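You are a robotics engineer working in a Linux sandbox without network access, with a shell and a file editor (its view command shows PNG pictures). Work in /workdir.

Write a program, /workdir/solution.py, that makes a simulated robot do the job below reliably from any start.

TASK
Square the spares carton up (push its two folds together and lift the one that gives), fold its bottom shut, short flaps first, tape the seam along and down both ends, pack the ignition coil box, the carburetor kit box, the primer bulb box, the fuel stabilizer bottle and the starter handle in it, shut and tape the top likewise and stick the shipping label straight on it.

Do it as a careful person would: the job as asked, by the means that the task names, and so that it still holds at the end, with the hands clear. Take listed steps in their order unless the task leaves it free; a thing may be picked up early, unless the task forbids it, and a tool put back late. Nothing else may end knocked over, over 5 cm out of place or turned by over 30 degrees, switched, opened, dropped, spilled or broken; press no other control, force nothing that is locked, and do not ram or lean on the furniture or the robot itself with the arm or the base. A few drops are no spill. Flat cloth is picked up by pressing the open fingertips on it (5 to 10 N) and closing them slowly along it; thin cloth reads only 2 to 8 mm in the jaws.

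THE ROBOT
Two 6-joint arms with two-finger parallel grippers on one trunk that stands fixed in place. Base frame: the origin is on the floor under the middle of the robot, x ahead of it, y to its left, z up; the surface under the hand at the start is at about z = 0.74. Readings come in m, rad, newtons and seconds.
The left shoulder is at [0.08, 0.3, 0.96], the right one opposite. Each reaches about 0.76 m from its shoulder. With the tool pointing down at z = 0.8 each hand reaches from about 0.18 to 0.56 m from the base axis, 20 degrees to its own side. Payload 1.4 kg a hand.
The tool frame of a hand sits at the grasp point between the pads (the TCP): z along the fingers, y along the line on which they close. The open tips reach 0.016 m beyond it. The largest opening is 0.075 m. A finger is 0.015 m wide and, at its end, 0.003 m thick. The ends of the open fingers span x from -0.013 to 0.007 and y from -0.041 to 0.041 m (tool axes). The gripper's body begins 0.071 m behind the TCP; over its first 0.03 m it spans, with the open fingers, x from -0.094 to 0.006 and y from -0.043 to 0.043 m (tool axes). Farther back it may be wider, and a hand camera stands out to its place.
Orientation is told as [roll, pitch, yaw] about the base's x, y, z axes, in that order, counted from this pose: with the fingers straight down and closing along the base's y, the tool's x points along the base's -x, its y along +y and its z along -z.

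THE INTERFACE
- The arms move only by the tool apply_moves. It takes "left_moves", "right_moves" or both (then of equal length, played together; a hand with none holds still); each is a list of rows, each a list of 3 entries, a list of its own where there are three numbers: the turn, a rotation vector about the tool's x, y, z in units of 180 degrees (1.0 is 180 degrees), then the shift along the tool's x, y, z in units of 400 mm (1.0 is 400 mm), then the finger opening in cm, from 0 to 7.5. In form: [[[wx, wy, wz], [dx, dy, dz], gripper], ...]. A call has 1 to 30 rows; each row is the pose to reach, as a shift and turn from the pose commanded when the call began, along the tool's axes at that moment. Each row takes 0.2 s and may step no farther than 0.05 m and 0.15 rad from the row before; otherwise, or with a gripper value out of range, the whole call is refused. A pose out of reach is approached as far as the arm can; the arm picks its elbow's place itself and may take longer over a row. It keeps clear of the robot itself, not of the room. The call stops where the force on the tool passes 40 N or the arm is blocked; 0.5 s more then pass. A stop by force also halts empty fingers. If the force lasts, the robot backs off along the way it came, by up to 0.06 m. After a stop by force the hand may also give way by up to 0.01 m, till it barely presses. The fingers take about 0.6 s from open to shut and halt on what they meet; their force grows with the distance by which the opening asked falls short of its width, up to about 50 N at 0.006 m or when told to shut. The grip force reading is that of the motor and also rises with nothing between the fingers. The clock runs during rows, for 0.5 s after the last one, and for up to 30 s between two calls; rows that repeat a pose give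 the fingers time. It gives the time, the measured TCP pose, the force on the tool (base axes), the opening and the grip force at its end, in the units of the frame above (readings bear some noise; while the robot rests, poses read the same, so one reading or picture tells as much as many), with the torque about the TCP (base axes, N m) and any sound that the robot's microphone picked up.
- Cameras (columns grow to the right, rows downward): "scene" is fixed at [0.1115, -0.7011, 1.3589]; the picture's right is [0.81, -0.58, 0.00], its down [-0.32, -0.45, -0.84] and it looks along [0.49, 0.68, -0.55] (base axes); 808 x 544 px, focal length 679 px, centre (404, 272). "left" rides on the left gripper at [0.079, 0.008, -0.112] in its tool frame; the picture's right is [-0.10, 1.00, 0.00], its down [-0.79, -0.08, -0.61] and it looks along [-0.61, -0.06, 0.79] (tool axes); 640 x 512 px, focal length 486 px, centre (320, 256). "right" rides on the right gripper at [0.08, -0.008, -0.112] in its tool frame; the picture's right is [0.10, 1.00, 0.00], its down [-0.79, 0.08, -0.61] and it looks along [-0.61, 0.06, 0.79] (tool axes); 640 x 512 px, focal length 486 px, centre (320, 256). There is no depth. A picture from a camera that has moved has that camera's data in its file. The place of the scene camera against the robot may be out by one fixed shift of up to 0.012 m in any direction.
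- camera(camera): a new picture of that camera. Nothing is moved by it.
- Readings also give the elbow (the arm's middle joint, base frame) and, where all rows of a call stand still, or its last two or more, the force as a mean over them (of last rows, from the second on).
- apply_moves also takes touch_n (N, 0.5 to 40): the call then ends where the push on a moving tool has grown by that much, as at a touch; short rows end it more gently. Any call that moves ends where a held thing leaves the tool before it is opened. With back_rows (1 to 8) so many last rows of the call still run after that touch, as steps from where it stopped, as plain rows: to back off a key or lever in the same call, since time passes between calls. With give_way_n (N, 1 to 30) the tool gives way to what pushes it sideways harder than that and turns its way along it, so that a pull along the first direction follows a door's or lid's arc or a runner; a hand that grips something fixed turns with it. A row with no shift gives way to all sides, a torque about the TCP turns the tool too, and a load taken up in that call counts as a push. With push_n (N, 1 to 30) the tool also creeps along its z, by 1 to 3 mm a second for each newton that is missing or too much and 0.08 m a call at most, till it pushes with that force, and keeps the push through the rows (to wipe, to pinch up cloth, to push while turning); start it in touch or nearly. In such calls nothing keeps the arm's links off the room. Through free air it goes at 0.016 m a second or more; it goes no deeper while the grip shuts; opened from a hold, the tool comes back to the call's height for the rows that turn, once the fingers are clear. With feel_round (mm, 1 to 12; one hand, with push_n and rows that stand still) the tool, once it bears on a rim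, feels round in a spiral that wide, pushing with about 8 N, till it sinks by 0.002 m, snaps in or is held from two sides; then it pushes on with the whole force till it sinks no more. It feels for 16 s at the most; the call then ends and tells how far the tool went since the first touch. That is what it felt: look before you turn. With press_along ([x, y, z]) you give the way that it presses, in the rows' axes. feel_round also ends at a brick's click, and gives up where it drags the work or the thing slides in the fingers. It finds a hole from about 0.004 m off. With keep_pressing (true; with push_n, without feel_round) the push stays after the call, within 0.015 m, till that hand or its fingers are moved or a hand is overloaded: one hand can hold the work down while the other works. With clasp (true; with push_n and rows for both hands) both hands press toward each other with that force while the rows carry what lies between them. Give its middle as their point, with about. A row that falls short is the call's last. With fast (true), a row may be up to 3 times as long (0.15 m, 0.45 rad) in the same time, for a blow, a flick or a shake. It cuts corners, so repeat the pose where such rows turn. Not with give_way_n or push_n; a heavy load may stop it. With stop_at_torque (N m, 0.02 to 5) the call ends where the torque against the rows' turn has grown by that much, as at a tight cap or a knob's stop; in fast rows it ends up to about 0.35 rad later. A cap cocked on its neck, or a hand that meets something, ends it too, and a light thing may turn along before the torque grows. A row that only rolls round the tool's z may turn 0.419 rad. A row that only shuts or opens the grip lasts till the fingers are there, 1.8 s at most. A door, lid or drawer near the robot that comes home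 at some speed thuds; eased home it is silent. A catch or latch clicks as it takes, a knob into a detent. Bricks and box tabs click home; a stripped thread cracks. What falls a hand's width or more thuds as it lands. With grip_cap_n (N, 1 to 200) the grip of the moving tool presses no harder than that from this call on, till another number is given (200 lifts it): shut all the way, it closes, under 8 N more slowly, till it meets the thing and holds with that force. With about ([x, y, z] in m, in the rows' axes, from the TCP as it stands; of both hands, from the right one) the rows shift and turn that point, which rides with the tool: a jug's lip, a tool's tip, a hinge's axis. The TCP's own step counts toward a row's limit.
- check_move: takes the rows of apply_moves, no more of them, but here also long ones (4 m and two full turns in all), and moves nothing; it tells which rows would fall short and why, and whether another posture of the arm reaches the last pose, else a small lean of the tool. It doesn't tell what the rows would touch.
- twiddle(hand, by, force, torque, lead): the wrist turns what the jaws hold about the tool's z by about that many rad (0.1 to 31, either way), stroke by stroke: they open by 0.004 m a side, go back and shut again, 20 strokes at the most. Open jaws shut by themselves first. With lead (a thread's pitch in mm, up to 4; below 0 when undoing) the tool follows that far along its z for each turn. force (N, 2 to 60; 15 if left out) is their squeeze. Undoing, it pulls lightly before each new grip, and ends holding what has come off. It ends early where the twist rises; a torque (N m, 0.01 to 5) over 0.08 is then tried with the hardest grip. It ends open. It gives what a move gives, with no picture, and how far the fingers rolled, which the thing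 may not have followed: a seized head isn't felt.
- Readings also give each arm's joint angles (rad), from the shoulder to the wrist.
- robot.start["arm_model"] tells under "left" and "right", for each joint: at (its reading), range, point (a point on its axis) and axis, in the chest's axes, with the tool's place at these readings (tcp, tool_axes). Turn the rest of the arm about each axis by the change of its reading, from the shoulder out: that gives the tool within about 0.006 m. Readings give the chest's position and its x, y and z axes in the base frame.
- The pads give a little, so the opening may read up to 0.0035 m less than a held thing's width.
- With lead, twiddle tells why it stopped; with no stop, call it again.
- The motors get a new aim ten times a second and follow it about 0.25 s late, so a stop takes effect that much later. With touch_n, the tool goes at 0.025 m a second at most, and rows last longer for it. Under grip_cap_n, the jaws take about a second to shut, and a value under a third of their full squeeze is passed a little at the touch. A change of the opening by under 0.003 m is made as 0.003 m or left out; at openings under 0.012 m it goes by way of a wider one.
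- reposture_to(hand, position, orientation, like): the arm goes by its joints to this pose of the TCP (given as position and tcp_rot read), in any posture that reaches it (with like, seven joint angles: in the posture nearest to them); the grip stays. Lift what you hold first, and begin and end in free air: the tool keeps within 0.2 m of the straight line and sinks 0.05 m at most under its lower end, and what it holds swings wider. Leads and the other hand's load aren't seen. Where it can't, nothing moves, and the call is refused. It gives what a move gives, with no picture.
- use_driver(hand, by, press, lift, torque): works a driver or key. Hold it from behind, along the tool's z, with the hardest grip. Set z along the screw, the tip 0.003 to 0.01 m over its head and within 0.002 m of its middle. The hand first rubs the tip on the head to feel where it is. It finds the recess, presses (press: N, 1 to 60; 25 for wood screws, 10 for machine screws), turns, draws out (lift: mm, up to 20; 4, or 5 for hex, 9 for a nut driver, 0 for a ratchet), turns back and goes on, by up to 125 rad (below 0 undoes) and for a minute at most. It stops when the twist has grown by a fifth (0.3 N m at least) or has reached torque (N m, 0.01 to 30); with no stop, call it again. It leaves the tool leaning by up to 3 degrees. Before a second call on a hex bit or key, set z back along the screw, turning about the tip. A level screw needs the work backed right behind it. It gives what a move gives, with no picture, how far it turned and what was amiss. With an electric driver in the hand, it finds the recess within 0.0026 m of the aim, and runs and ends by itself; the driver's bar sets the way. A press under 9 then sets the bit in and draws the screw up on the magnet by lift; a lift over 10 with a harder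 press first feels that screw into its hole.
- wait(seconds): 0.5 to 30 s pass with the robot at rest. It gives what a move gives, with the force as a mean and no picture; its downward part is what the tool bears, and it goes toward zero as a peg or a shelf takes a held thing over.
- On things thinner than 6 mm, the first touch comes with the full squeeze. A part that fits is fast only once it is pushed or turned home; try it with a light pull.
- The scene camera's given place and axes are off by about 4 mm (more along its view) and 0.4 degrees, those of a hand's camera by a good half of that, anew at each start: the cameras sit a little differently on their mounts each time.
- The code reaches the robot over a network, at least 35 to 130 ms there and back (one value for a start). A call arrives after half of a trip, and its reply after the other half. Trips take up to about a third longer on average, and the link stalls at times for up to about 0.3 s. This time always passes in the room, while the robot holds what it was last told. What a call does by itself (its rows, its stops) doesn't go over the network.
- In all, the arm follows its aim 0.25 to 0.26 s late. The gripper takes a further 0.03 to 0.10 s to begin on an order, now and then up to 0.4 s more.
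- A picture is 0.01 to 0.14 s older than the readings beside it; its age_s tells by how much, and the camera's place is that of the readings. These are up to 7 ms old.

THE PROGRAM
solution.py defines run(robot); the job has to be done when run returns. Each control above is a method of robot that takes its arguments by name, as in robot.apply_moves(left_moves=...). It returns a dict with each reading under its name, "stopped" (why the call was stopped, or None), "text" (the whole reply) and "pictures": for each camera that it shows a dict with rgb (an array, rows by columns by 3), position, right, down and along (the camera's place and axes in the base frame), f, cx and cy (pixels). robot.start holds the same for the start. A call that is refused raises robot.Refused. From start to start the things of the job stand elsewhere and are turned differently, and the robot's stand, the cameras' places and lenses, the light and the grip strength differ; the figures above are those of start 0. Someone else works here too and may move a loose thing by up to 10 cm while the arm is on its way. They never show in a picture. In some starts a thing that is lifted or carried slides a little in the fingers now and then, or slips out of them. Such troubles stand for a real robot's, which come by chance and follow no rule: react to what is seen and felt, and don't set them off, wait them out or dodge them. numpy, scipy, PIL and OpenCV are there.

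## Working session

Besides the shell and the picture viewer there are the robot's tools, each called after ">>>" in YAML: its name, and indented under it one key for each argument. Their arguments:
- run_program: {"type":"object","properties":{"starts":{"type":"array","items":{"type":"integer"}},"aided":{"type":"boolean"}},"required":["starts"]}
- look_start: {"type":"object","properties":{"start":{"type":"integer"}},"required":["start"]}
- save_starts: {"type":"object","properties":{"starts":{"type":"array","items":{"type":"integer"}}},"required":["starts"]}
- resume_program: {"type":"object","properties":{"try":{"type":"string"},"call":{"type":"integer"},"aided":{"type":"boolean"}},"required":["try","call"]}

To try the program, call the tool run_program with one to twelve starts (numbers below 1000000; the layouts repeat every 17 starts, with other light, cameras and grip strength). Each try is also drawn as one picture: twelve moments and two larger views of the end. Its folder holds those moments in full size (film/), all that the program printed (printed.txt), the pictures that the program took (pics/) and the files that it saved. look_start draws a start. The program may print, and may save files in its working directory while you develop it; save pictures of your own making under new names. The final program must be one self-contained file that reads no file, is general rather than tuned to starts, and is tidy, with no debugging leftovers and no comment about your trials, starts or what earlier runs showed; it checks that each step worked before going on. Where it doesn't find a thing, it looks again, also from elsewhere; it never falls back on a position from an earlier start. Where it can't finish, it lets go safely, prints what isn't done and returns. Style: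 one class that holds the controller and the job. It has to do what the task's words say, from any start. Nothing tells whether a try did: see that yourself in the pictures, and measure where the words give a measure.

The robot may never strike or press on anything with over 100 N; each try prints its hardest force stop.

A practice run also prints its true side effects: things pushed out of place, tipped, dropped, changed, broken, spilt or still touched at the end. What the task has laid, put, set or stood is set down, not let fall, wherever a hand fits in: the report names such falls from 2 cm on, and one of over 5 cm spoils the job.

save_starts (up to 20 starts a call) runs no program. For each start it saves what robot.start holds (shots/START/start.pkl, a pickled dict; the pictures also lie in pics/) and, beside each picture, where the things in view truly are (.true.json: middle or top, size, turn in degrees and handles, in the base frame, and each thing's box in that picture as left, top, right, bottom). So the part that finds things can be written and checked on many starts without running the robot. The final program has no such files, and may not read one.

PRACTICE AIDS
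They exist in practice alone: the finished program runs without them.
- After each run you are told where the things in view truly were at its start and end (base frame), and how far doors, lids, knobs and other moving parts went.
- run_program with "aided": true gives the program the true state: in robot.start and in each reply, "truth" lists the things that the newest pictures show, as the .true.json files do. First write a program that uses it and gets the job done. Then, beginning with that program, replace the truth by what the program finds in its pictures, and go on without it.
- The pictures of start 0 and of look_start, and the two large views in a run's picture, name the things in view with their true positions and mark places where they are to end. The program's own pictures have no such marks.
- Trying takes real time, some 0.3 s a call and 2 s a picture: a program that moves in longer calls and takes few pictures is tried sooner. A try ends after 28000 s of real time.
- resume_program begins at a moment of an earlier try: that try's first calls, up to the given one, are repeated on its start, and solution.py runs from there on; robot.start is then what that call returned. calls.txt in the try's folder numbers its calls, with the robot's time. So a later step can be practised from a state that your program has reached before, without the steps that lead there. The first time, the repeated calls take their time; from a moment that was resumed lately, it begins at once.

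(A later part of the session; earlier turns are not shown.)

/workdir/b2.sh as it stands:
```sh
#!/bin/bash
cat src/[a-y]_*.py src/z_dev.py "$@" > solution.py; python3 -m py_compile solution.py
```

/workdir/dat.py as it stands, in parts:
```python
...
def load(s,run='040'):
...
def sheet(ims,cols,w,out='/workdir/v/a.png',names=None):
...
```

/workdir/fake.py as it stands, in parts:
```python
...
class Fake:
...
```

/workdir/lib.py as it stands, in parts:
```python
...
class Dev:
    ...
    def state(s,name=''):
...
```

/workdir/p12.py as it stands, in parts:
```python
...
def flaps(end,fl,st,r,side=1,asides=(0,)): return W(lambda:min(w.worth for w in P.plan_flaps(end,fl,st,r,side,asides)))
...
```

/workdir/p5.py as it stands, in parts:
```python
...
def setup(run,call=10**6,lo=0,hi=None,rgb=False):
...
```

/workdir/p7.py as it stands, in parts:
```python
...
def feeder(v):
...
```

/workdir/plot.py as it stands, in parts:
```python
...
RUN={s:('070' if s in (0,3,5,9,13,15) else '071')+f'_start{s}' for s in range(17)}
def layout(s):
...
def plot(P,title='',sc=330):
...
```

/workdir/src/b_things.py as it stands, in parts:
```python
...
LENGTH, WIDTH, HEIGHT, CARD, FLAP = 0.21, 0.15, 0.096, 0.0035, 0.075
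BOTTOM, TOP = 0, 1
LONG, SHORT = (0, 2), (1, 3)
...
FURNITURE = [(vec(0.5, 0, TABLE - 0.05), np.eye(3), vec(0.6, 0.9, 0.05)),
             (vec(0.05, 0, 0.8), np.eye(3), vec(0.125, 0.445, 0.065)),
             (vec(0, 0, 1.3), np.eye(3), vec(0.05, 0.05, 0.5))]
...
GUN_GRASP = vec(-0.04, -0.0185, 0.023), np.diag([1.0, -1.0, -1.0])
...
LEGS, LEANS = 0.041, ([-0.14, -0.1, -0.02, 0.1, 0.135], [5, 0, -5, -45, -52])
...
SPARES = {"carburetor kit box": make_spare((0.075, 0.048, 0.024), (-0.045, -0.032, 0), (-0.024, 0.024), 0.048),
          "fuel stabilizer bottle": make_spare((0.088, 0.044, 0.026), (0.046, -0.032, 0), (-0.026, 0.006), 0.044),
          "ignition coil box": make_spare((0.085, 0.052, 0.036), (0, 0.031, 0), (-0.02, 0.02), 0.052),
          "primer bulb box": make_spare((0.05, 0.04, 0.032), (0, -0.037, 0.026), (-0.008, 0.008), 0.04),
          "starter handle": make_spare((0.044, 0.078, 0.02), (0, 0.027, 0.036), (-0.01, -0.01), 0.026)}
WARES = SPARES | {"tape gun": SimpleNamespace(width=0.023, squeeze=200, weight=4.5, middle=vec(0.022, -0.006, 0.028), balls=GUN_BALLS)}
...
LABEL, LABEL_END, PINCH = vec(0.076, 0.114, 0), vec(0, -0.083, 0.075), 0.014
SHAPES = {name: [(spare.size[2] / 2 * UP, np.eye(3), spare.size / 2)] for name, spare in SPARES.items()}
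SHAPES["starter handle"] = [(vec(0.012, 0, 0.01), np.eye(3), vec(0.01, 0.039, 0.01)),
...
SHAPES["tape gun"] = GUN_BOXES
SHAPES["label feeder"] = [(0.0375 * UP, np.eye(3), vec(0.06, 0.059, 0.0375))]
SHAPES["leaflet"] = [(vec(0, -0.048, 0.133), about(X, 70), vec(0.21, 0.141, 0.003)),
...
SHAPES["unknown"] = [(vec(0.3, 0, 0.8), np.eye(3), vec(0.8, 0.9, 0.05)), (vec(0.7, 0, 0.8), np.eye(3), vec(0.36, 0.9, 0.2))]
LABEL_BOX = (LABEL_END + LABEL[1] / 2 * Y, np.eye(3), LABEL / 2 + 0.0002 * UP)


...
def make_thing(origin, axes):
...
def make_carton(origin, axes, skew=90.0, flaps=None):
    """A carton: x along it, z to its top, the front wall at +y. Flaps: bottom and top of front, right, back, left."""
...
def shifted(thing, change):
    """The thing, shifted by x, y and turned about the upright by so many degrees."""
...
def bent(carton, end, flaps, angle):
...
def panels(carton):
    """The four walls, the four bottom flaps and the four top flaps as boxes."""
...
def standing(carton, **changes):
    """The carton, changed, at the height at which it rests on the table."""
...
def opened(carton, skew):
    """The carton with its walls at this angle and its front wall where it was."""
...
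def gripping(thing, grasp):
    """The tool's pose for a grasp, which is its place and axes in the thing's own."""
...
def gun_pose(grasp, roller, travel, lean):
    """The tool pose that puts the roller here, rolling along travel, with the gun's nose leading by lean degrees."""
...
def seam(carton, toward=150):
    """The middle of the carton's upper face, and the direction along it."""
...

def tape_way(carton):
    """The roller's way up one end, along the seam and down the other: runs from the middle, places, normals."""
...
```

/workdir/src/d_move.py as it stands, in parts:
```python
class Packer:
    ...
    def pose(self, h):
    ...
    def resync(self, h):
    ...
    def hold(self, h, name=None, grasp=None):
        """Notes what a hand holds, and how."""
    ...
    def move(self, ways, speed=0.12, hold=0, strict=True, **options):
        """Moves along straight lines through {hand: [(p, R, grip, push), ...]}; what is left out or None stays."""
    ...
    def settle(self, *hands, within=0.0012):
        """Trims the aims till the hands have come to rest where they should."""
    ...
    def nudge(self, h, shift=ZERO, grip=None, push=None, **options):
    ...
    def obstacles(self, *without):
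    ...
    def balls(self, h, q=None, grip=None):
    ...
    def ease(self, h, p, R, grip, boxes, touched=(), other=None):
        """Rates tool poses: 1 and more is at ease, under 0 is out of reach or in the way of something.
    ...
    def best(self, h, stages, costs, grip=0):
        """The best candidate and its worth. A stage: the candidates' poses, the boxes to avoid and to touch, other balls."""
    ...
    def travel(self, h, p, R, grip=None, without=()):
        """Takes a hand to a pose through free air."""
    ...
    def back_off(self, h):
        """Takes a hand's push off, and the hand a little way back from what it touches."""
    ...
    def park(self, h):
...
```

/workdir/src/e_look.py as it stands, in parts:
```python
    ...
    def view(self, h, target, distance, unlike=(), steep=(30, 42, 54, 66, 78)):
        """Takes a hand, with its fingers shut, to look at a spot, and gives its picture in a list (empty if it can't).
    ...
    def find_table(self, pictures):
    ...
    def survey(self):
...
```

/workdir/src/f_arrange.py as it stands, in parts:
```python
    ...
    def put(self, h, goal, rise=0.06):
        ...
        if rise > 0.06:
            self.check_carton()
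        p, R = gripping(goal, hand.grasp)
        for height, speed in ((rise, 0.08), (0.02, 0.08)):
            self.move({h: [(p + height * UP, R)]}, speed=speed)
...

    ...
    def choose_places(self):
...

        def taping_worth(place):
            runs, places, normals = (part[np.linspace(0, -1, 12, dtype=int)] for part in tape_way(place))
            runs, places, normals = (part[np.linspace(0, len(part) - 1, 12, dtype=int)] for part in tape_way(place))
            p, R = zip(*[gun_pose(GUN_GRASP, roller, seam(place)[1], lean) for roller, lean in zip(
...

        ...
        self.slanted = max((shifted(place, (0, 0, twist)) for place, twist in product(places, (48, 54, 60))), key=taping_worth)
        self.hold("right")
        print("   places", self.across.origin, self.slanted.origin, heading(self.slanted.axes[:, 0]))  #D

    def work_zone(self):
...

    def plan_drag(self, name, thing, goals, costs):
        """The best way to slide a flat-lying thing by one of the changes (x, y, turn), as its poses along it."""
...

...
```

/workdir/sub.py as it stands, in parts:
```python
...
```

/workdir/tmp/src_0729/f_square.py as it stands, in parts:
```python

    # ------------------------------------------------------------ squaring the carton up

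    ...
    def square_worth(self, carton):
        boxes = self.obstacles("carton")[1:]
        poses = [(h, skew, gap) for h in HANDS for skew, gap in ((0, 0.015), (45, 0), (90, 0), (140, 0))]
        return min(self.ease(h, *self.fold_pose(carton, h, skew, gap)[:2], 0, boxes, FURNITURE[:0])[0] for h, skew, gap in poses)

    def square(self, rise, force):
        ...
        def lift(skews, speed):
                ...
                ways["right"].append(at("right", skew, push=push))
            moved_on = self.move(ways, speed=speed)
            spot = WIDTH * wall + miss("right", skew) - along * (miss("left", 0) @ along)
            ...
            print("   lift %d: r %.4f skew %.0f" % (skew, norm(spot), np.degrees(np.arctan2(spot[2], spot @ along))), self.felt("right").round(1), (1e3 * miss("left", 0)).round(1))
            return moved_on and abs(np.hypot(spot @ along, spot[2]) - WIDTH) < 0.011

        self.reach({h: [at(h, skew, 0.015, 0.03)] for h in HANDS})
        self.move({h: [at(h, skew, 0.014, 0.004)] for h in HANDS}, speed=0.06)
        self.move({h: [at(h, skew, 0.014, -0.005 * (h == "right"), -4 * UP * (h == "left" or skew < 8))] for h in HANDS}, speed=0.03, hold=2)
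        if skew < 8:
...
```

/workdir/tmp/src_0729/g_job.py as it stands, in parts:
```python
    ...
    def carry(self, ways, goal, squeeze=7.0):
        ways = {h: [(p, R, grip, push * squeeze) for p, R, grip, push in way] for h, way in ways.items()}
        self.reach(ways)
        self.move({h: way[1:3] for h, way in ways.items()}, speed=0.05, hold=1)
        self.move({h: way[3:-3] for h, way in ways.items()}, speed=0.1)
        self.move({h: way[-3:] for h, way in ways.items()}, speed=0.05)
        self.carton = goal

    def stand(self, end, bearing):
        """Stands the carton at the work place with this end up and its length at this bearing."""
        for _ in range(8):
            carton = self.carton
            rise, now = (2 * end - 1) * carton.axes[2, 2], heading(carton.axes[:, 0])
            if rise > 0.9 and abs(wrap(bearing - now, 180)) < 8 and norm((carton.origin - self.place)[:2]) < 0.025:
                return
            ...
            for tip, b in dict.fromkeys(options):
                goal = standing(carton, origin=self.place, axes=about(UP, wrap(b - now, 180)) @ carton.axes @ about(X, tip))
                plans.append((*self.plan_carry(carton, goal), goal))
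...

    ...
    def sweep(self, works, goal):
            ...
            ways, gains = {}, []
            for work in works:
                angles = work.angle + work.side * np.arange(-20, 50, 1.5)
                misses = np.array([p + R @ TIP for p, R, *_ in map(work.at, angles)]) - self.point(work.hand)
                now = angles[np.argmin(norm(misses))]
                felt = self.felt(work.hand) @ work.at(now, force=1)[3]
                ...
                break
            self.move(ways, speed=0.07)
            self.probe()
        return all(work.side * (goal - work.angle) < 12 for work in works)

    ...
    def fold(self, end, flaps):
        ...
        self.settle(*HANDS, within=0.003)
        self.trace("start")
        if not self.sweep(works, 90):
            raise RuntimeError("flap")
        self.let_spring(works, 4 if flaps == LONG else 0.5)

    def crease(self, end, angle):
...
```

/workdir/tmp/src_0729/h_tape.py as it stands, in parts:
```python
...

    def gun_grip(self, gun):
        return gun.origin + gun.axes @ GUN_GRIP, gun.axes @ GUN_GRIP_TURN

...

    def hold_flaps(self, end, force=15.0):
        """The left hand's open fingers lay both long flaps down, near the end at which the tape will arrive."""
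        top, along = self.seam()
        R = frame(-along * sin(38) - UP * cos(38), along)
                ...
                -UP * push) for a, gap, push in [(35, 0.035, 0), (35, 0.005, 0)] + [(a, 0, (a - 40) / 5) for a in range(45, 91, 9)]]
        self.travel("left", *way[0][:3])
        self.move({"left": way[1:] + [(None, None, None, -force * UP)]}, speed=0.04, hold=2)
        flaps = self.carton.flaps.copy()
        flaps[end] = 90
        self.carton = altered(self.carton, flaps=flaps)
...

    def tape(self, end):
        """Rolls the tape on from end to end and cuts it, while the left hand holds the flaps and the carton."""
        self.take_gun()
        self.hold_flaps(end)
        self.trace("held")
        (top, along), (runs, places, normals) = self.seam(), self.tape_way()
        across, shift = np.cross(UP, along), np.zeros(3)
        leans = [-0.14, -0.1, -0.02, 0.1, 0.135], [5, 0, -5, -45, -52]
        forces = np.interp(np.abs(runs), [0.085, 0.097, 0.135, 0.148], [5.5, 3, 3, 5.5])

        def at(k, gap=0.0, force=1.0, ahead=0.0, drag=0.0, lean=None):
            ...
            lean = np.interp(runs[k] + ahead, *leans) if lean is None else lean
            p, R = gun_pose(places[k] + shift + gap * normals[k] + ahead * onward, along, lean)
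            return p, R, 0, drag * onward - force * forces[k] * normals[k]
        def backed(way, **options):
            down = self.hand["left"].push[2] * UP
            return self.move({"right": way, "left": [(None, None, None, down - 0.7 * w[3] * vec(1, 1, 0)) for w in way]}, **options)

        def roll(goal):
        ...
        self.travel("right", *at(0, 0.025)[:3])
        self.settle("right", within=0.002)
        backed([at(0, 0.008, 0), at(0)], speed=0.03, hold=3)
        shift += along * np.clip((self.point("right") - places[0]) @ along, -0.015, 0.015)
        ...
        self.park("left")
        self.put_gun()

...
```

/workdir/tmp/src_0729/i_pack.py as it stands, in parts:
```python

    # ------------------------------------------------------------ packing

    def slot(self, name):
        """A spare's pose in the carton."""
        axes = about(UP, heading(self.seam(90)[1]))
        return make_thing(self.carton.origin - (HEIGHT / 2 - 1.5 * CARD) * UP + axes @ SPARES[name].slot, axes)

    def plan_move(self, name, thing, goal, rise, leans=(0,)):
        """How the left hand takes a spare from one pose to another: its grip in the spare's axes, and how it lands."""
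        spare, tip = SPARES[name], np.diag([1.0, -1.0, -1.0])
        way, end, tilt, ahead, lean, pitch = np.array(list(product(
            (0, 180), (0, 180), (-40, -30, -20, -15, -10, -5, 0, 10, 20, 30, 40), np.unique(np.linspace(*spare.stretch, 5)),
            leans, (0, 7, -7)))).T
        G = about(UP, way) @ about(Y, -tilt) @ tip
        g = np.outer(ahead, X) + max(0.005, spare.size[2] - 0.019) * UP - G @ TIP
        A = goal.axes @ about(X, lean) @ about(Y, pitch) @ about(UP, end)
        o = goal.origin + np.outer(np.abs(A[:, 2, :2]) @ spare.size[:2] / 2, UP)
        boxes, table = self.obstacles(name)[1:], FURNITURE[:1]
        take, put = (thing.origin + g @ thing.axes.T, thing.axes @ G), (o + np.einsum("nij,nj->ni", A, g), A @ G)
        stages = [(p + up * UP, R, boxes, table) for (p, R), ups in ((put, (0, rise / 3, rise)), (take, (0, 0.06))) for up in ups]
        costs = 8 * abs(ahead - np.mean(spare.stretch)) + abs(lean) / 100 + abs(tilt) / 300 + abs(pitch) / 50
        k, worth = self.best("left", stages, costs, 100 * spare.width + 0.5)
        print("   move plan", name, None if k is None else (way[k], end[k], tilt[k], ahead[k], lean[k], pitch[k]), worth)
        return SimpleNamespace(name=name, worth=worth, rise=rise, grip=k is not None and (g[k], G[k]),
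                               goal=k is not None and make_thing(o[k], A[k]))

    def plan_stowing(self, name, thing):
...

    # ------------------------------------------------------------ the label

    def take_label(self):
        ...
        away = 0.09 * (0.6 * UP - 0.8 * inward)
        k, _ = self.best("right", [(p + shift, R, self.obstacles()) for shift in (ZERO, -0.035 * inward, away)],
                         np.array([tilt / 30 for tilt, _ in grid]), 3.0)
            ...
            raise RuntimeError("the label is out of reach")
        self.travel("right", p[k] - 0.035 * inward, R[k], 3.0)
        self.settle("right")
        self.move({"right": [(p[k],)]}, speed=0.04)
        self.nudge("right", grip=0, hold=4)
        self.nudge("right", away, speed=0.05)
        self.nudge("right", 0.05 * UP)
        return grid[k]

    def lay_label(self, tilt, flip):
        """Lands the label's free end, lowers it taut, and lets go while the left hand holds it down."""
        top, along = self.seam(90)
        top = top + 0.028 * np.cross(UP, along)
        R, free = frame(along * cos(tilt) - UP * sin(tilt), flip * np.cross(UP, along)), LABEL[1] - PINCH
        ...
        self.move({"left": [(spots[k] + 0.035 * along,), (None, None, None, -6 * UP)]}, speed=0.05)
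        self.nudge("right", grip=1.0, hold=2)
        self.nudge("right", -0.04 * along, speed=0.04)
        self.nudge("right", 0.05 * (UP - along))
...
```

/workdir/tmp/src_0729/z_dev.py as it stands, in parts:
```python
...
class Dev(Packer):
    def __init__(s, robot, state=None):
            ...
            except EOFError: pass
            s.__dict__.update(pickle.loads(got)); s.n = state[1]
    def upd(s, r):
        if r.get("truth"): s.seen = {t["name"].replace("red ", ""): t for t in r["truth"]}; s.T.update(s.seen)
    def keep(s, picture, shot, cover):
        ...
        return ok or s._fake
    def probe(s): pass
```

```bash
cd /workdir; python3 - <<'E'
from sub import sub
s=open('src/f_arrange.py').read()
s=s.replace('''            runs, places, normals = (part[np.linspace(0, -1, 12, dtype=int)] for part in tape_way(place))
''','')
s=s[:s.index('    def plan_drag')]+'''    def plan_drag(self, name, thing, half, changes, costs):
        """The best way to slide a thing of this half size by one of the changes (x, y, turn), as the changes along it."""
        grid = np.array(list(product(*[np.linspace(-size, size, int(size / 0.015) + 2) for size in half[:2]], [0])))
        grid, shares = grid @ about(UP, heading(thing.axes[:, 0])).T, np.linspace(0, 1, 13)[:, None]
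        detours = np.r_[[ZERO], np.random.default_rng(0).normal(0, vec(0.05, 0.05, 15), (40, 3))]
        loose = self.obstacles(name, "tape gun", "label feeder", "leaflet")[len(FURNITURE):]
        found, least = None, np.inf
        for k in np.argsort(costs):
            if costs[k] < least:
                paths = shares * changes[k] + (1 - np.abs(2 * shares - 1)) * detours[:, None]
                middles = (thing.origin + paths) * vec(1, 1, 0) + (TABLE + 0.008) * UP
                points = middles[:, :, None] + (grid @ about(UP, -paths[..., 2].ravel())).reshape(*paths.shape[:2], -1, 3)
                hard = box_distance(points, self.fixtures()).min((2, 3))
                totals = (costs[k] + norm(detours / vec(0.3, 0.3, 150)) + 0.4 * (box_distance(points, loose).min((1, 2)) < 0.008).sum(1)
                          + 200 * np.maximum(np.minimum(hard[0, 0] - 0.002 + 0.05 * shares.T, 0.02) - hard, 0).max(1)
                          + 100 * np.maximum(0.05 - self.on_table(middles)[:, 4:].min(1), 0))
                if totals.min() < least:
                    found, least = paths[totals.argmin()], totals.min()
        print("   drag plan", name[:7], found[6], found[-1], round(least, 2))  #D
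        return found

    def drag(self, name, thing, path):
        """Slides the flat carton or a spare over the table by pressing the fingertips on it."""
        flat = name == "carton"
        boxes, around = panels(thing) if flat else moved(SHAPES[name], thing.origin, thing.axes), self.obstacles(name)
        height, force, grip = (2.5 * CARD, 8, 7.5) if flat else (SPARES[name].size[2], 4, 0)
        yaw, tilt, ahead = np.array(list(product(range(0, 360, 15), range(-60, 61, 10), (0, 0.07, -0.07) if flat else (0,)))).T
        R = about(UP, yaw) @ about(Y, tilt) @ DOWN
        p = touching(vec(*thing.origin[:2], TABLE + height) + np.outer(ahead, thing.axes[:, 0]), UP, R)
        stages = []
        for change, rise in [(path[0], 0.05), (path[-1], 0.05)] + [(change, 0) for change in path[::3]]:
            spin = about(UP, change[2])
            shift = thing.origin - spin @ thing.origin + vec(*change[:2], 0)
            stages.append((p @ spin.T + shift + rise * UP, spin @ R, around, moved(boxes, shift, spin)))
        plans = {h: self.best(h, stages, abs(tilt) / 100 + 5 * abs(ahead), grip) for h in HANDS}
        h = max(HANDS, key=lambda hand: plans[hand][1])
        k = plans[h][0]
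        if k is None:
            raise RuntimeError(f"the {name} is out of reach")
        print("   drag", name[:7], h, yaw[k], tilt[k], ahead[k], round(plans[h][1], 2))  #D
        grasp = (p[k] - thing.origin) @ thing.axes, thing.axes.T @ R[k]
        self.park(OTHER[h])
        if flat:
            self.travel(h, p[k] + 0.05 * UP, R[k], grip)
            self.check_carton()
        else:
            self.approach(h, name, (grasp[0] + 0.05 * UP, grasp[1]), grip)
            thing = self.things[name]
        way = [gripping(shifted(thing, change), grasp) for change in path]
        self.move({h: [(way[0][0] + 0.01 * UP, way[0][1])]}, speed=0.08)
        self.settle(h, within=0.002)
        self.move({h: [way[0], (None, None, None, -force * UP)]}, speed=0.04, hold=1)
        self.move({h: [(*b, None, force * (0.3 * unit(b[0] - a[0]) - UP)) for a, b in zip(way, way[1:])]}, speed=0.06, hold=1)
        self.rep(h)  #D
        self.move({h: [(*self.pose(h), None, ZERO), (self.pose(h)[0] + 0.05 * UP,)]}, speed=0.06)
        if flat:
            self.carton = shifted(thing, path[-1])
            self.see_carton()
        else:
            self.things[name] = shifted(thing, path[-1])
            self.see(name, h)

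    def bring(self, name, zone):
        """Moves a spare to a handy place outside the zone: carries it where it can be gripped, else drags it."""
        thing = self.things[name]
        side, reach, bearing = np.array(list(product((1, -1), np.arange(0.26, 0.57, 0.05), range(-60, 91, 7)))).T
        spots = np.c_[COLUMN[0] + reach * cos(bearing), side * (COLUMN[1] + reach * sin(bearing)), np.full(len(side), TABLE)]
        room = np.minimum(box_distance(spots, self.obstacles(name)[1:]).min(1), self.on_table(spots) + 0.015)
        costs = (norm(spots - thing.origin) + 10 * np.maximum(0.09 - room, 0) + 3 * np.maximum(abs(reach - 0.37) - 0.06, 0)
                 + (box_distance(spots, zone).min(1) < 0.055) + 0.3 * (side < 0) + (norm(spots - thing.origin) < 0.03))
        free = [k for k in np.argsort(costs) if room[k] > 0.06]
        for k, twist in product(free[:8] if self.plan_move(name, thing) else [], (0, 45, -45)):
            plan = self.plan_move(name, make_thing(spots[k], about(UP, side[k] * bearing[k] + twist)))
            if plan and plan.worth > 0:
                return self.transfer(name, plan)
        if not free:
            raise RuntimeError(f"there is no room for the {name}")
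        changes = (spots[free] - thing.origin) * vec(1, 1, 0)
        return self.drag(name, thing, self.plan_drag(name, thing, SPARES[name].size / 2, changes, 3 * costs[free]))

    def arrange(self):
        """Clears the work place of spares, and slides the flat carton to where both hands get at its folds."""
        half = vec((LENGTH + WIDTH) / 2 + CARD, HEIGHT / 2 + FLAP, 1)
        for _ in range(12):
            carton = self.carton
            goals = np.array([(*carton.origin[:2], heading(carton.axes[:, 0])),
                              *product(np.arange(0.33, 0.46, 0.03), np.arange(-0.04, 0.09, 0.03), range(-105, -64, 10))])
            changes = wrap(goals - goals[0])
            costs = (np.abs(wrap(goals - vec(0.38, 0.02, -85))) @ vec(10, 6, 0.02) - (norm(changes) == 0)
                     - 3 * np.minimum([self.square_worth(shifted(carton, change)) for change in changes], 0.6))
            path = self.plan_drag("carton", carton, half, changes, costs)
            zone = [(c.origin, about(UP, heading(c.axes[:, 0])), half + 0.01) for c in (shifted(carton, change) for change in path)]
            zone = zone[2:] * bool(path.any()) + [(*zone[-1][:2], vec(half[0] + 0.055, 0.06, 1))] + self.work_zone()
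            astray = [name for name in SPARES if box_distance(
                self.things[name].origin + SPARES[name].balls[:, :3] @ self.things[name].axes.T, zone).min() < SPARES[name].size[2] / 2]
            print("   astray", astray)  #D
            if astray:
                self.bring(min(astray, key=lambda name: norm(self.things[name].origin - COLUMN)), zone)
            elif path.any():
                self.drag("carton", carton, path)
            else:
                return
        raise RuntimeError("the work place couldn't be cleared")
'''
open('src/f_arrange.py','w').write(s)
sub('b_things.py','''SHAPES["label feeder"] = [(0.0375 * UP, np.eye(3), vec(0.06, 0.059, 0.0375))]''','''SHAPES["label feeder"] = [(0.0375 * UP, np.eye(3), vec(0.06, 0.059, 0.0375)), LABEL_BOX]''')
sub('b_things.py','''LABEL_BOX = (LABEL_END + LABEL[1] / 2 * Y, np.eye(3), LABEL / 2 + 0.0002 * UP)
''','')
sub('b_things.py','''SHAPES = {name''','''LABEL_BOX = (LABEL_END + LABEL[1] / 2 * Y, np.eye(3), LABEL / 2 + 0.0002 * UP)
SHAPES = {name''')
# ---------------- square
sub('f_square.py','''        boxes = self.obstacles("carton")[1:]
        poses = [(h, skew, gap) for h in HANDS for skew, gap in ((0, 0.015), (45, 0), (90, 0), (140, 0))]
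        return min(self.ease(h, *self.fold_pose(carton, h, skew, gap)[:2], 0, boxes, FURNITURE[:0])[0] for h, skew, gap in poses)
''','''        boxes, worths = self.obstacles("carton", *SPARES)[1:], []
        for h in HANDS:
            p, R, _, _ = zip(*[self.fold_pose(carton, h, skew, gap) for skew, gap in ((0, 0.015), (45, 0), (90, 0), (140, 0))])
            worths.append(self.ease(h, np.array(p), np.array(R), 0, boxes).min())
        return min(worths)
''')
sub('f_square.py','moved_on = self.move(ways, speed=speed)','self.move(ways, speed=speed)')
sub('f_square.py','return moved_on and abs','return abs')
sub('f_square.py','''        self.move({h: [at(h, skew, 0.014, 0.004)] for h in HANDS}, speed=0.06)
''','''        self.maybe = [opened(carton, angle) for angle in (2, 22, 45, 87)]
        self.move({h: [at(h, skew, 0.014, 0.004)] for h in HANDS}, speed=0.06)
''')
open('src/f_square.py','a').write('''
    def square_up(self):
        for rise, force in ((0.0045, 15), (0.007, 18), (0.002, 20)) * 2:
            if self.carton.skew > 75:
                return
            if self.carton.skew < 8:
                self.arrange()
            self.square(rise, force)
            self.see_carton()
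        raise RuntimeError("the carton doesn't open")
''')
# ---------------- job
sub('g_job.py','''        self.reach(ways)
        self.move({h: way[1:3]''','''        self.reach(ways)
        self.maybe = [goal]
        self.move({h: way[1:3]''')
sub('g_job.py','''        self.carton = goal
''','''        self.carton, self.maybe = goal, [self.carton]
''')
sub('g_job.py','''    def stand(self, end, bearing):
        """Stands the carton at the work place with this end up and its length at this bearing."""
''','''    def stand(self, end, place):
        """Stands the carton at a work place with this end up."""
        bearing = heading(place.axes[:, 0])
''')
sub('g_job.py','(carton.origin - self.place)[:2]) < 0.025','(carton.origin - place.origin)[:2]) < 0.02')
sub('g_job.py','origin=self.place,','origin=place.origin,')
sub('g_job.py','''            self.move(ways, speed=0.07)
            self.probe()
''','''            self.move(ways, speed=0.07, strict=False)
''')
sub('g_job.py','''        for work in works:
            self.carton = bent(self.carton, work.end, [work.wall], 0.58 * work.angle)
''','''        for work in works:
            self.carton = bent(self.carton, work.end, [work.wall], 0.58 * work.angle)
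        self.see_carton()
''')
sub('g_job.py','''        self.trace("start")
        if not self.sweep(works, 90):
            raise RuntimeError("flap")
        self.let_spring(works, 4 if flaps == LONG else 0.5)
''','''        done = self.sweep(works, 90)
        self.let_spring(works, 4 if flaps == LONG else 0.5)
        return done
''')
sub('g_job.py','''        self.sweep(works, 90)
        self.sweep(works, angle)
        self.let_spring(works, 10)
''','''        done = self.sweep(works, 90) and self.sweep(works, angle)
        self.let_spring(works, 10)
        return done

    def shut_short(self, end):
        self.stand(end, self.across)
        if self.carton.flaps[end, SHORT].min() < 30 and not self.fold(end, SHORT) or not self.crease(end, 145):
            raise RuntimeError("the short flaps didn't go down")

    def shut_long(self, end):
        self.stand(end, self.slanted)
        if not self.fold(end, LONG):
            if self.failures and self.carton.flaps[end, LONG].max() < 15:
                self.shut_short(end)
            raise RuntimeError("the long flaps didn't go down")
''')
# ---------------- tape
s=open('src/h_tape.py').read()
s=s[:s.index('    def gun_grip')]+s[s.index('    def hold_flaps'):s.index('    def tape_way')]+s[s.index('    def tape(self'):]
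s=s.replace('self.seam()','seam(self.carton)').replace('self.tape_way()','tape_way(self.carton)').replace('self.take_gun()','self.stand(end, self.slanted)\n        self.park("left")\n        self.take("right", "tape gun", GUN_GRASP)').replace('self.put_gun()','self.put("right", self.hand["right"].home)\n        self.see_carton()')
s=s.replace('''        leans = [-0.14, -0.1, -0.02, 0.1, 0.135], [5, 0, -5, -45, -52]
''','').replace('*leans','*LEANS').replace('gun_pose(places','gun_pose(self.hand["right"].grasp, places')
s=s.replace('return self.move({"right": way,','self.move({"right": way,').replace('for w in way]}, **options)','for w in way]},\n                      strict=False, **options)')
s=s.replace('''        self.travel("left", *way[0][:3])
''','''        self.travel("left", *way[0][:3])
        self.check_carton()
        self.maybe = [self.carton]
''').replace('''        self.settle("right", within=0.002)
        backed''','''        self.see_held("right")
        self.settle("right", within=0.002)
        backed''')
open('src/h_tape.py','w').write(s)
# ---------------- pack
s=open('src/i_pack.py').read()
s='''
    # ------------------------------------------------------------ packing

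    def plan_stowing(self, name):
        axes, slot = about(UP, heading(seam(self.carton, 90)[1])), SPARES[name].slot
        goal = make_thing(self.carton.origin - (HEIGHT / 2 - 1.5 * CARD) * UP + axes @ slot, axes)
        return self.plan_move(name, goal, HEIGHT + 0.03 - slot[2], np.sign(slot[1]) * vec(0, 5, 10, 14))

    def packed(self, name):
        return box_distance(self.things[name].origin, [(self.carton.origin, self.carton.axes, vec(LENGTH, WIDTH, 1) / 2)])[0] < 0

    def pack(self, name):
        for _ in range(4):
            if self.packed(name):
                return
            self.stand(TOP, self.across)
            plan = self.plan_stowing(name)
            if plan:
                self.transfer(name, plan)
                self.trace("packed", plan.hand)  #D
                self.see_carton()
            else:
                self.bring(name, self.work_zone())
        raise RuntimeError(f"the {name} can't be put into the carton")

'''+s[s.index('    # ------------------------------------------------------------ the label'):]
s=s.replace('self.seam(90)','seam(self.carton, 90)')
s=s.replace('''        k, _ = self.best("right", [(p + shift, R, self.obstacles()) for''','''        boxes = self.obstacles("label feeder") + moved(SHAPES["label feeder"][:1], feeder.origin, feeder.axes)
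        k, _ = self.best("right", [(p + shift, R, boxes) for''')
s=s.replace('''        self.travel("right", p[k] - 0.035 * inward, R[k], 3.0)
        self.settle("right")
        self.move({"right": [(p[k],)]}, speed=0.04)
        self.nudge("right", grip=0, hold=4)
        self.nudge("right", away, speed=0.05)
        self.nudge("right", 0.05 * UP)
        return grid[k]
''','''        grasp = (p[k] - feeder.origin) @ feeder.axes, feeder.axes.T @ R[k]
        self.approach("right", "label feeder", (grasp[0] - 0.035 * Y, grasp[1]), 3.0)
        p, R = gripping(self.things["label feeder"], grasp)
        self.move({"right": [(p - 0.025 * inward, R)]}, speed=0.04)
        self.settle("right")
        self.move({"right": [(p,)]}, speed=0.04)
        self.nudge("right", grip=0, hold=5, grip_cap_n=200)
        print("   label grip", self.reading["right_width"], self.reading["right_grasp_force"])  #D
        self.nudge("right", away, speed=0.05)
        self.nudge("right", 0.05 * UP)
        print("   label grip", self.reading["right_width"], self.reading["right_grasp_force"])  #D
        self.trace("label", "right")  #D
        if self.reading["right_width"] < 0.0001:
            raise RuntimeError("the label wasn't caught")
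        self.hold("right", "label", grid[k])
''')
s=s.replace('''    def lay_label(self, tilt, flip):
        """Lands the label's free end, lowers it taut, and lets go while the left hand holds it down."""
        top, along = seam(self.carton, 90)
''','''    def lay_label(self):
        """Lands the label's free end, lowers it taut, and lets go while the left hand holds it down."""
        (top, along), (tilt, flip) = seam(self.carton, 90), self.hand["right"].grasp
''').replace('''        self.settle("right")
        self.move({"right": [at(angle)''','''        self.check_carton()
        self.settle("right")
        self.move({"right": [at(angle)''').replace('''        self.nudge("right", grip=1.0, hold=2)
''','''        self.hold("right")
        self.nudge("right", grip=1.0, hold=2)
''')
s+='''
    def label(self):
        if not self.hand["right"].load:
            self.stand(TOP, self.across)
            self.park("left")
            self.take_label()
        self.lay_label()
'''
open('src/i_pack.py','w').write(s)
E
cat > src/j_run.py <<'E'

    # ------------------------------------------------------------ the whole job

    def open_top(self):
        self.stand(TOP, self.across)
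        self.splay()

    def let_go(self):
        """Takes the hands off what they touch, and sets down what they hold where it came from."""
        for h in HANDS:
            self.back_off(h)
        for h, hand in self.hand.items():
            if hand.load in WARES:
                self.put(h, hand.home)

    def attempt(self, step, *args):
        """Does a step; after a failure it lets go, looks and tries again. Tells whether the step was done."""
        for self.failures in range(5):
            try:
                if self.failures:
                    self.let_go()
                    if self.across:
                        self.see_carton()
                step(*args)
                return True
            except (RuntimeError, self.robot.Refused) as trouble:
                print("Trouble:", trouble)
                self.note()  #D
        return False

    def begin(self):
        self.survey()
        self.choose_places()

    def steps(self):
        def shut(end, name):
            return [(f"folding the {name}'s short flaps", self.shut_short, end),
                    (f"folding the {name}'s long flaps", self.shut_long, end), (f"taping the {name}", self.tape, end)]

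        return [("finding the things", self.begin), ("squaring the carton up", self.square_up), *shut(BOTTOM, "bottom"),
                ("standing the carton upright", self.open_top), *[(f"packing the {name}", self.pack, name) for name in SPARES],
                *shut(TOP, "top"), ("labelling the carton", self.label)]

    def work(self, steps):
        while steps and self.attempt(*steps[0][1:]):
            self.mark(steps[0][0])  #D
            steps = steps[1:]
        if steps:
            self.attempt(self.let_go)
            print("Not done:", ", ".join(step[0] for step in steps))
        for h in HANDS:
            self.attempt(self.park, h)
E
python3 - <<'E'
from sub import sub
sub('z_dev.py','''    def probe(s): pass
''','''    def note(s):
        print("    at", " < ".join(f.name for f in traceback.extract_tb(__import__("sys").exc_info()[2])[::-1][:5]), f"#{s.n}"); s.snap("trouble")
''')
sub('z_dev.py','''            s.__dict__.update(pickle.loads(got)); s.n = state[1]''','''            s.__dict__.update(pickle.loads(got)); s.n = state[1]
            for h in HANDS:
                if not hasattr(s.hand[h], "grasp"): s.hold(h); s.hand[h].home = None''')
E
cat > p15.py <<'E'
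# offline: arrangement plans on the surveyed layouts, with ideal execution
from plot import *
import p5
ims=[]
for s in map(int,sys.argv[1:]):
    P=layout(s)
    try: P.table=pickle.load(open(f'tmp/table{s}.pkl','rb'))
    except Exception:
        Q,pics=setup(RUN[s]); Q.things.pop('unknown',0); Q.find_table(pics); P.table=Q.table; pickle.dump(P.table,open(f'tmp/table{s}.pkl','wb')); del Q,pics
    log=[]; p5.print=lambda *a:log.append(' '.join(map(str,a))); t=time.time()
    P.choose_places(); acts=[]
    def transfer(name,plan): acts.append(f'carry {name[:6]} {plan.hand[0]} {plan.worth:.2f}'); P.things[name]=plan.goal
    P.transfer=transfer
    P.park=P.travel=P.check_carton=P.approach=P.move=P.settle=P.rep=P.see_carton=P.see=lambda *a,**k:0
    try: P.arrange()
    except RuntimeError as e: acts.append('FAIL '+str(e))
    print(s,P.across.origin[:2],P.slanted.origin[:2],round(heading(P.slanted.axes[:,0])),'flat',P.carton.origin[:2].round(2),round(heading(P.carton.axes[:,0])),'%.2f'%P.square_worth(P.carton),acts,[l[8:] for l in log if 'drag ' in l and 'plan' not in l],'%.0fs'%(time.time()-t))
    P.place=P.slanted.origin; ims.append(plot(P,s))
sheet(ims,5,390)
E
python3 p15.py $(seq 0 16) 2>&1 | tail -30
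```

```text
   table [-0.0227 -0.0382 -4.4463] 0.7 1483
0 [0.39 0.02] [0.43 0.02] 150 flat [0.33 0.08] -95 0.11 ['carry carbur l 1.30', 'carry primer l 1.30'] ['carton left 330.0 0.0 0.0 1.3'] 5s
1 [0.39 0.  ] [ 0.43 -0.02] 150 flat [0.36 0.05] -85 0.69 ['carry starte l 1.30', 'carry carbur l 1.30'] ['carton right 135.0 0.0 0.0 1.3'] 6s
2 [0.39 0.  ] [ 0.43 -0.02] 150 flat [ 0.36 -0.01] -85 1.16 [] ['carton left 345.0 0.0 0.0 1.3'] 3s
3 [0.39 0.  ] [ 0.42 -0.02] 150 flat [0.37 0.05] -77 0.24 [] [] 1s
4 [0.39 0.  ] [ 0.43 -0.02] 150 flat [0.39 0.02] -85 2.71 ['carry starte l 1.30'] ['carton right 345.0 0.0 0.0 1.3'] 3s
5 [0.39 0.  ] [ 0.42 -0.02] 150 flat [0.36 0.02] -85 0.72 ['carry starte l 1.30', 'carry fuel s l 1.30', 'carry igniti l 0.62'] ['carton left 210.0 0.0 0.0 1.3'] 6s
6 [0.39 0.  ] [ 0.42 -0.02] 150 flat [0.39 0.02] -75 0.63 [] ['carton left 270.0 0.0 0.0 1.3'] 2s
7 [0.39 0.  ] [0.43 0.  ] 150 flat [0.36 0.05] -75 0.40 ['carry starte l 1.27', 'carry fuel s l 1.23'] ['carton left 345.0 0.0 0.0 1.3'] 7s
8 [0.39 0.  ] [ 0.42 -0.02] 150 flat [0.39 0.02] -85 3.44 ['carry starte l 1.30', 'carry fuel s l 1.30'] ['ignitio left 0 -40 0 0.9', 'carton right 330.0 0.0 0.0 1.3'] 6s
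9 [0.39 0.  ] [ 0.42 -0.02] 150 flat [0.39 0.02] -85 0.84 [] ['carton left 345.0 0.0 0.0 1.3'] 2s
10 [0.39 0.  ] [ 0.43 -0.02] 150 flat [0.39 0.02] -85 1.43 ['carry primer l 1.30', 'carry fuel s l 1.01'] ['carton left 345.0 0.0 0.0 1.3'] 5s
11 [0.39 0.  ] [ 0.42 -0.02] 150 flat [0.39 0.02] -85 1.35 ['carry fuel s l 1.27', 'carry starte l 1.30', 'carry starte l 1.27'] ['carton left 45.0 0.0 0.0 1.3'] 4s
12 [0.39 0.  ] [ 0.42 -0.02] 144 flat [0.36 0.05] -95 1.65 ['carry starte l 1.27'] ['carton left 285.0 0.0 0.0 1.3'] 5s
13 [0.39 0.  ] [ 0.43 -0.02] 150 flat [0.36 0.05] -95 0.64 ['carry igniti l 1.30', 'carry fuel s r 0.38'] ['carton left 45.0 0.0 0.0 1.3'] 4s
14 [0.39 0.  ] [ 0.42 -0.02] 150 flat [0.39 0.02] -85 0.66 ['carry starte l 1.30'] ['ignitio left 0 -30 0 1.0', 'carton left 345.0 0.0 0.0 1.3'] 3s
15 [0.39 0.  ] [ 0.43 -0.02] 150 flat [ 0.26 -0.31] -124 -2.24 ['carry fuel s r 1.28', 'carry starte r 1.30', 'carry primer l 1.30', 'carry primer l 1.30', 'carry primer l 1.30', 'carry primer l 1.30', 'carry primer l 1.30', 'carry primer l 1.30', 'carry primer l 1.30', 'carry primer l 1.30', 'carry primer l 1.30', 'carry primer l 1.30', "FAIL the work place couldn't be cleared"] [] 37s
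16 [0.39 0.  ] [ 0.43 -0.02] 150 flat [0.35 0.03] -83 1.77 [] [] 1s
```

```bash
cd /workdir; python3 - <<'E'
from sub import sub
sub('f_arrange.py','np.arange(-0.04, 0.09, 0.03), range(-105','np.arange(-0.04, 0.15, 0.03), range(-105')
E
cat > p16.py <<'E'
# offline: whole job on the kinematic stand-in from the surveyed state, with ideal seeing
from plot import *
import p5,fake
for s in map(int,sys.argv[1:]):
    P=layout(s); P.table=pickle.load(open(f'tmp/table{s}.pkl','rb')); log=[]; p5.print=lambda *a:log.append(' '.join(map(str,a))); t=time.time()
    F=fake.Fake(vars(p5),s); P.robot=F; P.reading=F.start; P._fake=True; P.failures=0; P.maybe=[]
    for h in HANDS: P.arm[h].error=np.zeros(15); P.resync(h)
    p5.FLEX=0*FLEX; p5.STIFFNESS=1e3*STIFFNESS; p5.FRICTION=1e-3*FRICTION
    def approach(h,name,grasp,grip): P.travel(h,*gripping(P.things[name],grasp),grip); F.r[h+'_width']=WARES[name].width if name in WARES else .0003
    def see_carton():
        for h in HANDS:
            if not P.hand[h].load: P.view(h,P.carton.origin,.44)
    P.approach=approach; P.see_carton=see_carton
    P.check_carton=P.settle=P.rep=P.see=P.see_held=P.trace=P.snap=P.photo=P.save=lambda *a,**k:0
    P.felt=lambda h:P.hand[h].push
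    sq=P.square
    def square(*a):
        c=P.carton; sq(*a); P.carton=opened(c,87.)
    P.square=square
    w=F.wait; F.wait=lambda seconds:dict(w(seconds),text='snap')
    P.choose_places(); P.work(P.steps()[1:])
    open(f'tmp/fake{s}.txt','w').write('\n'.join(log))
    print(s,'t',P.reading['t'],'cpu %.0f'%(time.time()-t),*[l for l in log if l.startswith(('Trouble','Not','    at'))][:5],sep=' | ')
E
python3 p16.py 3 2>&1 | tail -30
```

```text
Traceback (most recent call last):
  File "/workdir/p16.py", line 23, in <module>
    print(s,'t',P.reading['t'],'cpu %.0f'%(time.time()-t),*[l for l in log if l.startswith(('Trouble','Not','    at'))][:5],sep=' | ')
    ~~~~~^^^^^^^^^^^^^^^^^^^^^^^^^^^^^^^^^^^^^^^^^^^^^^^^^^^^^^^^^^^^^^^^^^^^^^^^^^^^^^^^^^^^^^^^^^^^^^^^^^^^^^^^^^^^^^^^^^^^^^^^^^^^^
TypeError: print() got an unexpected keyword argument 'sep'
```

```bash
cd /workdir; sed -i "s/,sep=' | ')/)/" p16.py; (python3 p16.py 3 0 5 8 > tmp/o1.txt 2>&1 &  python3 p16.py 9 13 6 12 > tmp/o2.txt 2>&1; wait); cat tmp/o1.txt tmp/o2.txt | cut -c1-500
```

```text
3 t 810.3 cpu 48
0 t 221.7 cpu 9 Trouble: the left hand can't reach where it has to go     at move < square < square < square_up < attempt #1000000 Trouble: the left hand can't reach where it has to go     at move < square < square < square_up < attempt #1000000 Trouble: the left hand can't reach where it has to go
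5 t 155.7 cpu 16 Trouble: the carton can't be clasped     at stand < shut_short < attempt #1000000 Trouble: the carton can't be clasped     at stand < shut_short < attempt #1000000 Trouble: the carton can't be clasped
8 t 852.2 cpu 41
9 t 852.4 cpu 45
13 t 853.1 cpu 46 Trouble: the right hand found no free way     at travel < lay_label < label < attempt #1000000 Trouble: the right hand found no free way     at travel < lay_label < label < attempt #1000000 Trouble: the right hand found no free way
6 t 827.5 cpu 49 Trouble: the right hand found no free way     at travel < lay_label < label < attempt #1000000 Trouble: the right hand found no free way     at travel < lay_label < label < attempt #1000000 Trouble: the right hand found no free way
12 t 356.6 cpu 32 Trouble: the carton can't be clasped     at stand < open_top < attempt #1000000 Trouble: the carton can't be clasped     at stand < open_top < attempt #1000000 Trouble: the carton can't be clasped
```

```bash
cd /workdir; grep -vE "sweep|#[0-9]+ run|lift" tmp/fake5.txt | head -30 | cut -c1-200; echo; grep -E "carry|clasp|MARK|places" tmp/fake12.txt | head -20| cut -c1-200; echo;  grep -E "carry|clasp|MARK|plan" tmp/fake3.txt | cut -c1-150
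```

```text
   places [0.39  0.    0.863] [ 0.43  -0.02   0.863] 149.99999999999997
   drag plan carton [-0.0421  0.0642  2.212 ] [-0.0346  0.0954 12.1812] -1.1
   astray ['fuel stabilizer bottle', 'ignition coil box', 'starter handle']
   move plan starter left 0.0 0.0 0.0 -0.01 0.0 0.0 1.3
   move plan starter left 0.0 180.0 0.0 -0.01 0.0 0.0 1.3
   grip starter 0.026 0.0
   drag plan carton [-0.0421  0.0642  2.212 ] [-0.0346  0.0954 12.1812] -1.1
   astray ['fuel stabilizer bottle', 'ignition coil box']
   move plan fuel st left 0.0 0.0 0.0 -0.009999999999999998 0.0 0.0 1.3
   move plan fuel st left 0.0 180.0 0.0 -0.009999999999999998 0.0 0.0 1.3
   grip fuel st 0.044 0.0
   drag plan carton [-0.0421  0.0642  2.212 ] [-0.0346  0.0954 12.1812] -1.5
   astray ['ignition coil box']
   move plan ignitio left 0.0 0.0 30.0 -0.02 0.0 0.0 0.46
   move plan ignitio right 180.0 0.0 40.0 0.0 0.0 0.0 0.06
   move plan ignitio left 180.0 0.0 -40.0 -0.02 0.0 0.0 0.41
   grip ignitio 0.052 0.0
   drag plan carton [-0.0421  0.0642  2.212 ] [-0.0346  0.0954 12.1812] -1.5
   astray []
   drag carton left 240.0 0.0 0.0 1.3
   drag plan carton [0. 0. 0.] [0. 0. 0.] -2.6
   astray []
MARK squaring the carton up call 1000000 t 122.3 cpu 62
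   carry plan -90 89.99999999999999 -inf
   carry plan -90 90 -inf
Trouble: the carton can't be clasped
    at stand < shut_short < attempt #1000000
   carry plan -90 89.99999999999999 -inf
   carry plan -90 90 -inf
Trouble: the carton can't be clasped

   places [0.39  0.    0.863] [ 0.42  -0.02   0.863] 143.99999999999997
MARK squaring the carton up call 1000000 t 79.9 cpu 146
    clasp [-1. -0. -0.] {'left': (24, 58, 1), 'right': (336, 52, -1)} 0.92
   carry plan -90 89.99999999999999 0.9249780526107775
MARK folding the bottom's short flaps call 1000000 t 147.3 cpu 150
    clasp [-1. -0. -0.] {'left': (6, 52, 1), 'right': (60, 58, -1)} 1.13
   carry plan 0 143.99999999999997 1.1333333333333333
MARK folding the bottom's long flaps call 1000000 t 189.3 cpu 153
MARK taping the bottom call 1000000 t 280.8 cpu 154
   carry plan 90 89.99999999999999 -inf
   carry plan -90 89.99999999999999 -inf
   carry plan 90 90 -inf
   carry plan -90 90 -inf
    clasp [-1. -0. -0.] {'left': (0, 52, 1), 'right': (60, 58, -1)} 1.13
   carry plan 0 90 1.1333333333333333
    clasp [-1. -0. -0.] {'right': (336, 70, -1), 'left': (24, 58, 1)} 0.03
   carry plan 90 89.99999999999999 0.030147510869370037
    clasp [-1. -0. -0.] {'left': (294, 52, 1), 'right': (60, 52, -1)} 1.09
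   carry plan -90 89.99999999999999 1.0942206979173756
   carry plan -90 89.99999999999999 -inf

   drag plan carton [0. 0. 0.] [0. 0. 0.] -1.28
MARK squaring the carton up call 1000000 t 43.6 cpu 2
   carry plan -90 89.99999999999999 -inf
   carry plan -90 90 -inf
    clasp [-1. -0. -0.] {'right': (264, 52, -1), 'left': (78, 58, 1)} 1.09
   carry plan 0 90 1.0913993002288582
    clasp [-1. -0. -0.] {'right': (336, 58, -1), 'left': (24, 58, 1)} 0.81
   carry plan -90 89.99999999999999 0.8067247663793382
   plans [[0.85, 0.84]]
   plans [[0.6, 0.58]]
MARK folding the bottom's short flaps call 1000000 t 126.9 cpu 10
    clasp [-1. -0. -0.] {'right': (60, 64, -1), 'left': (24, 52, 1)} 0.9
   carry plan 0 149.99999999999997 0.9044846217482996
   plans [[0.82, 0.91]]
MARK folding the bottom's long flaps call 1000000 t 169.3 cpu 13
MARK taping the bottom call 1000000 t 258.2 cpu 14
   carry plan 90 89.99999999999999 -inf
   carry plan -90 89.99999999999999 -inf
   carry plan 90 90 -inf
   carry plan -90 90 -inf
    clasp [-1. -0. -0.] {'right': (60, 64, -1), 'left': (348, 52, 1)} 0.9
   carry plan 0 90 0.9045178133262791
    clasp [-1. -0. -0.] {'right': (336, 58, -1), 'left': (24, 58, 1)} 0.81
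   carry plan 90 89.99999999999999 0.8143071704702677
    clasp [-1. -0. -0.] {'right': (240, 58, -1), 'left': (120, 64, 1)} 0.44
   carry plan 90 89.99999999999999 0.4420288705377069
   plans [[0.65, 0.67]]
MARK standing the carton upright call 1000000 t 350.6 cpu 26
   move plan carbure left 0.0 0.0 10.0 0.0 0.0 0.0 1.27
   move plan carbure left 0.0 180.0 10.0 0.0 0.0 0.0 1.27
   move plan carbure left 0.0 0.0 0.0 0.024 -14.0 7.0 0.38
MARK packing the carburetor kit box call 1000000 t 397.0 cpu 27
   move plan fuel st left 0.0 0.0 0.0 -0.026 -14.0 0.0 0.84
MARK packing the fuel stabilizer bottle call 1000000 t 432.7 cpu 28
   move plan ignitio left 180.0 180.0 -15.0 0.0 10.0 -7.0 0.4
MARK packing the ignition coil box call 1000000 t 461.0 cpu 28
   move plan primer  left 0.0 0.0 -5.0 0.0 -14.0 0.0 0.88
MARK packing the primer bulb box call 1000000 t 489.1 cpu 29
   move plan starter left 180.0 180.0 10.0 -0.01 5.0 7.0 0.33
MARK packing the starter handle call 1000000 t 517.6 cpu 29
   plans [[0.87, 0.82]]
   plans [[0.71, 0.56]]
MARK folding the top's short flaps call 1000000 t 566.8 cpu 32
    clasp [-1. -0. -0.] {'right': (222, 64, -1), 'left': (180, 58, 1)} 0.23
   carry plan 0 149.99999999999997 0.22609746314435147
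    clasp [-1. -0. -0.] {'left': (168, 52, 1), 'right': (192, 52, -1)} 1.13
   carry plan 0 -60.0 1.1333333333333333
    clasp [0. 1. 0.] {'left': (126, 58, 1), 'right': (180, 52, -1)} 1.01
   carry plan 0 149.99999999999997 1.0051362203581078
   plans [[0.82, 0.91]]
MARK folding the top's long flaps call 1000000 t 621.3 cpu 40
MARK taping the top call 1000000 t 712.8 cpu 41
    clasp [-1. -0. -0.] {'right': (222, 64, -1), 'left': (180, 58, 1)} 0.23
   carry plan 0 89.99999999999999 0.22609746314436235
    clasp [0. 1. 0.] {'left': (138, 52, 1), 'right': (168, 52, -1)} 1.13
   carry plan 0 -60.0 1.1333333333333333
    clasp [-1. -0. -0.] {'left': (186, 52, 1), 'right': (192, 52, -1)} 1.08
   carry plan 0 89.99999999999999 1.084178960825993
MARK labelling the carton call 1000000 t 804.9 cpu 47
```

```bash
cd /workdir; cat > p17.py <<'E'
from plot import *
import p5; pr=print; p5.print=lambda *a:0
P=layout(3); P.things={}; P.failures=0
for x,y in list(product((.33,.36,.39,.42,.45),(-.04,0,.04)))[int(sys.argv[1])::2]:
    o=vec(x,y,0); out=[]; t=time.time()
    lying=standing(make_carton(o,about(UP,-90)@about(X,-90))); down=standing(lying,axes=lying.axes@about(X,-90)); P.carton=lying
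    out+=['T1',P.plan_carry(lying,down)[1]]
    down=bent(down,BOTTOM,range(4),90)
    for tip in (90,-90):
        a=standing(down,axes=down.axes@about(X,tip)); b=standing(a,axes=a.axes@about(X,tip))
        out+=['T2',P.plan_carry(down,a)[1],'T3',P.plan_carry(a,b)[1]]
    pr(x,y,*[v if isinstance(v,str) else '%.2f'%v for v in out],'%.1fs'%(time.time()-t))
E
(python3 p17.py 0 > tmp/o1.txt 2>&1 &  python3 p17.py 1 > tmp/o2.txt 2>&1; wait); sort tmp/o1.txt tmp/o2.txt
```

```text
0.33 -0.04 T1 -inf T2 -inf T3 -inf T2 0.02 T3 -inf 4.9s
0.33 0 T1 -inf T2 -inf T3 -inf T2 0.02 T3 -inf 5.0s
0.33 0.04 T1 -inf T2 -inf T3 -inf T2 -inf T3 -inf 4.6s
0.36 -0.04 T1 0.26 T2 0.26 T3 0.79 T2 1.07 T3 0.82 6.5s
0.36 0 T1 0.65 T2 0.65 T3 0.95 T2 1.13 T3 1.03 6.5s
0.36 0.04 T1 0.63 T2 0.63 T3 0.66 T2 0.92 T3 1.13 6.6s
0.39 -0.04 T1 0.62 T2 0.62 T3 0.44 T2 1.13 T3 1.13 6.5s
0.39 0 T1 0.79 T2 0.79 T3 0.44 T2 1.13 T3 1.13 6.6s
0.39 0.04 T1 0.75 T2 0.75 T3 0.44 T2 1.13 T3 1.13 6.4s
0.42 -0.04 T1 0.39 T2 0.39 T3 0.04 T2 1.13 T3 1.02 6.5s
0.42 0 T1 0.50 T2 0.50 T3 0.04 T2 1.13 T3 1.02 6.5s
0.42 0.04 T1 -0.07 T2 -0.07 T3 -inf T2 1.13 T3 1.02 6.3s
0.45 -0.04 T1 0.24 T2 0.24 T3 -inf T2 1.13 T3 0.77 6.1s
0.45 0 T1 0.12 T2 0.12 T3 -inf T2 1.13 T3 0.69 6.4s
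0.45 0.04 T1 0.06 T2 0.06 T3 -inf T2 1.13 T3 0.40 6.2s
```

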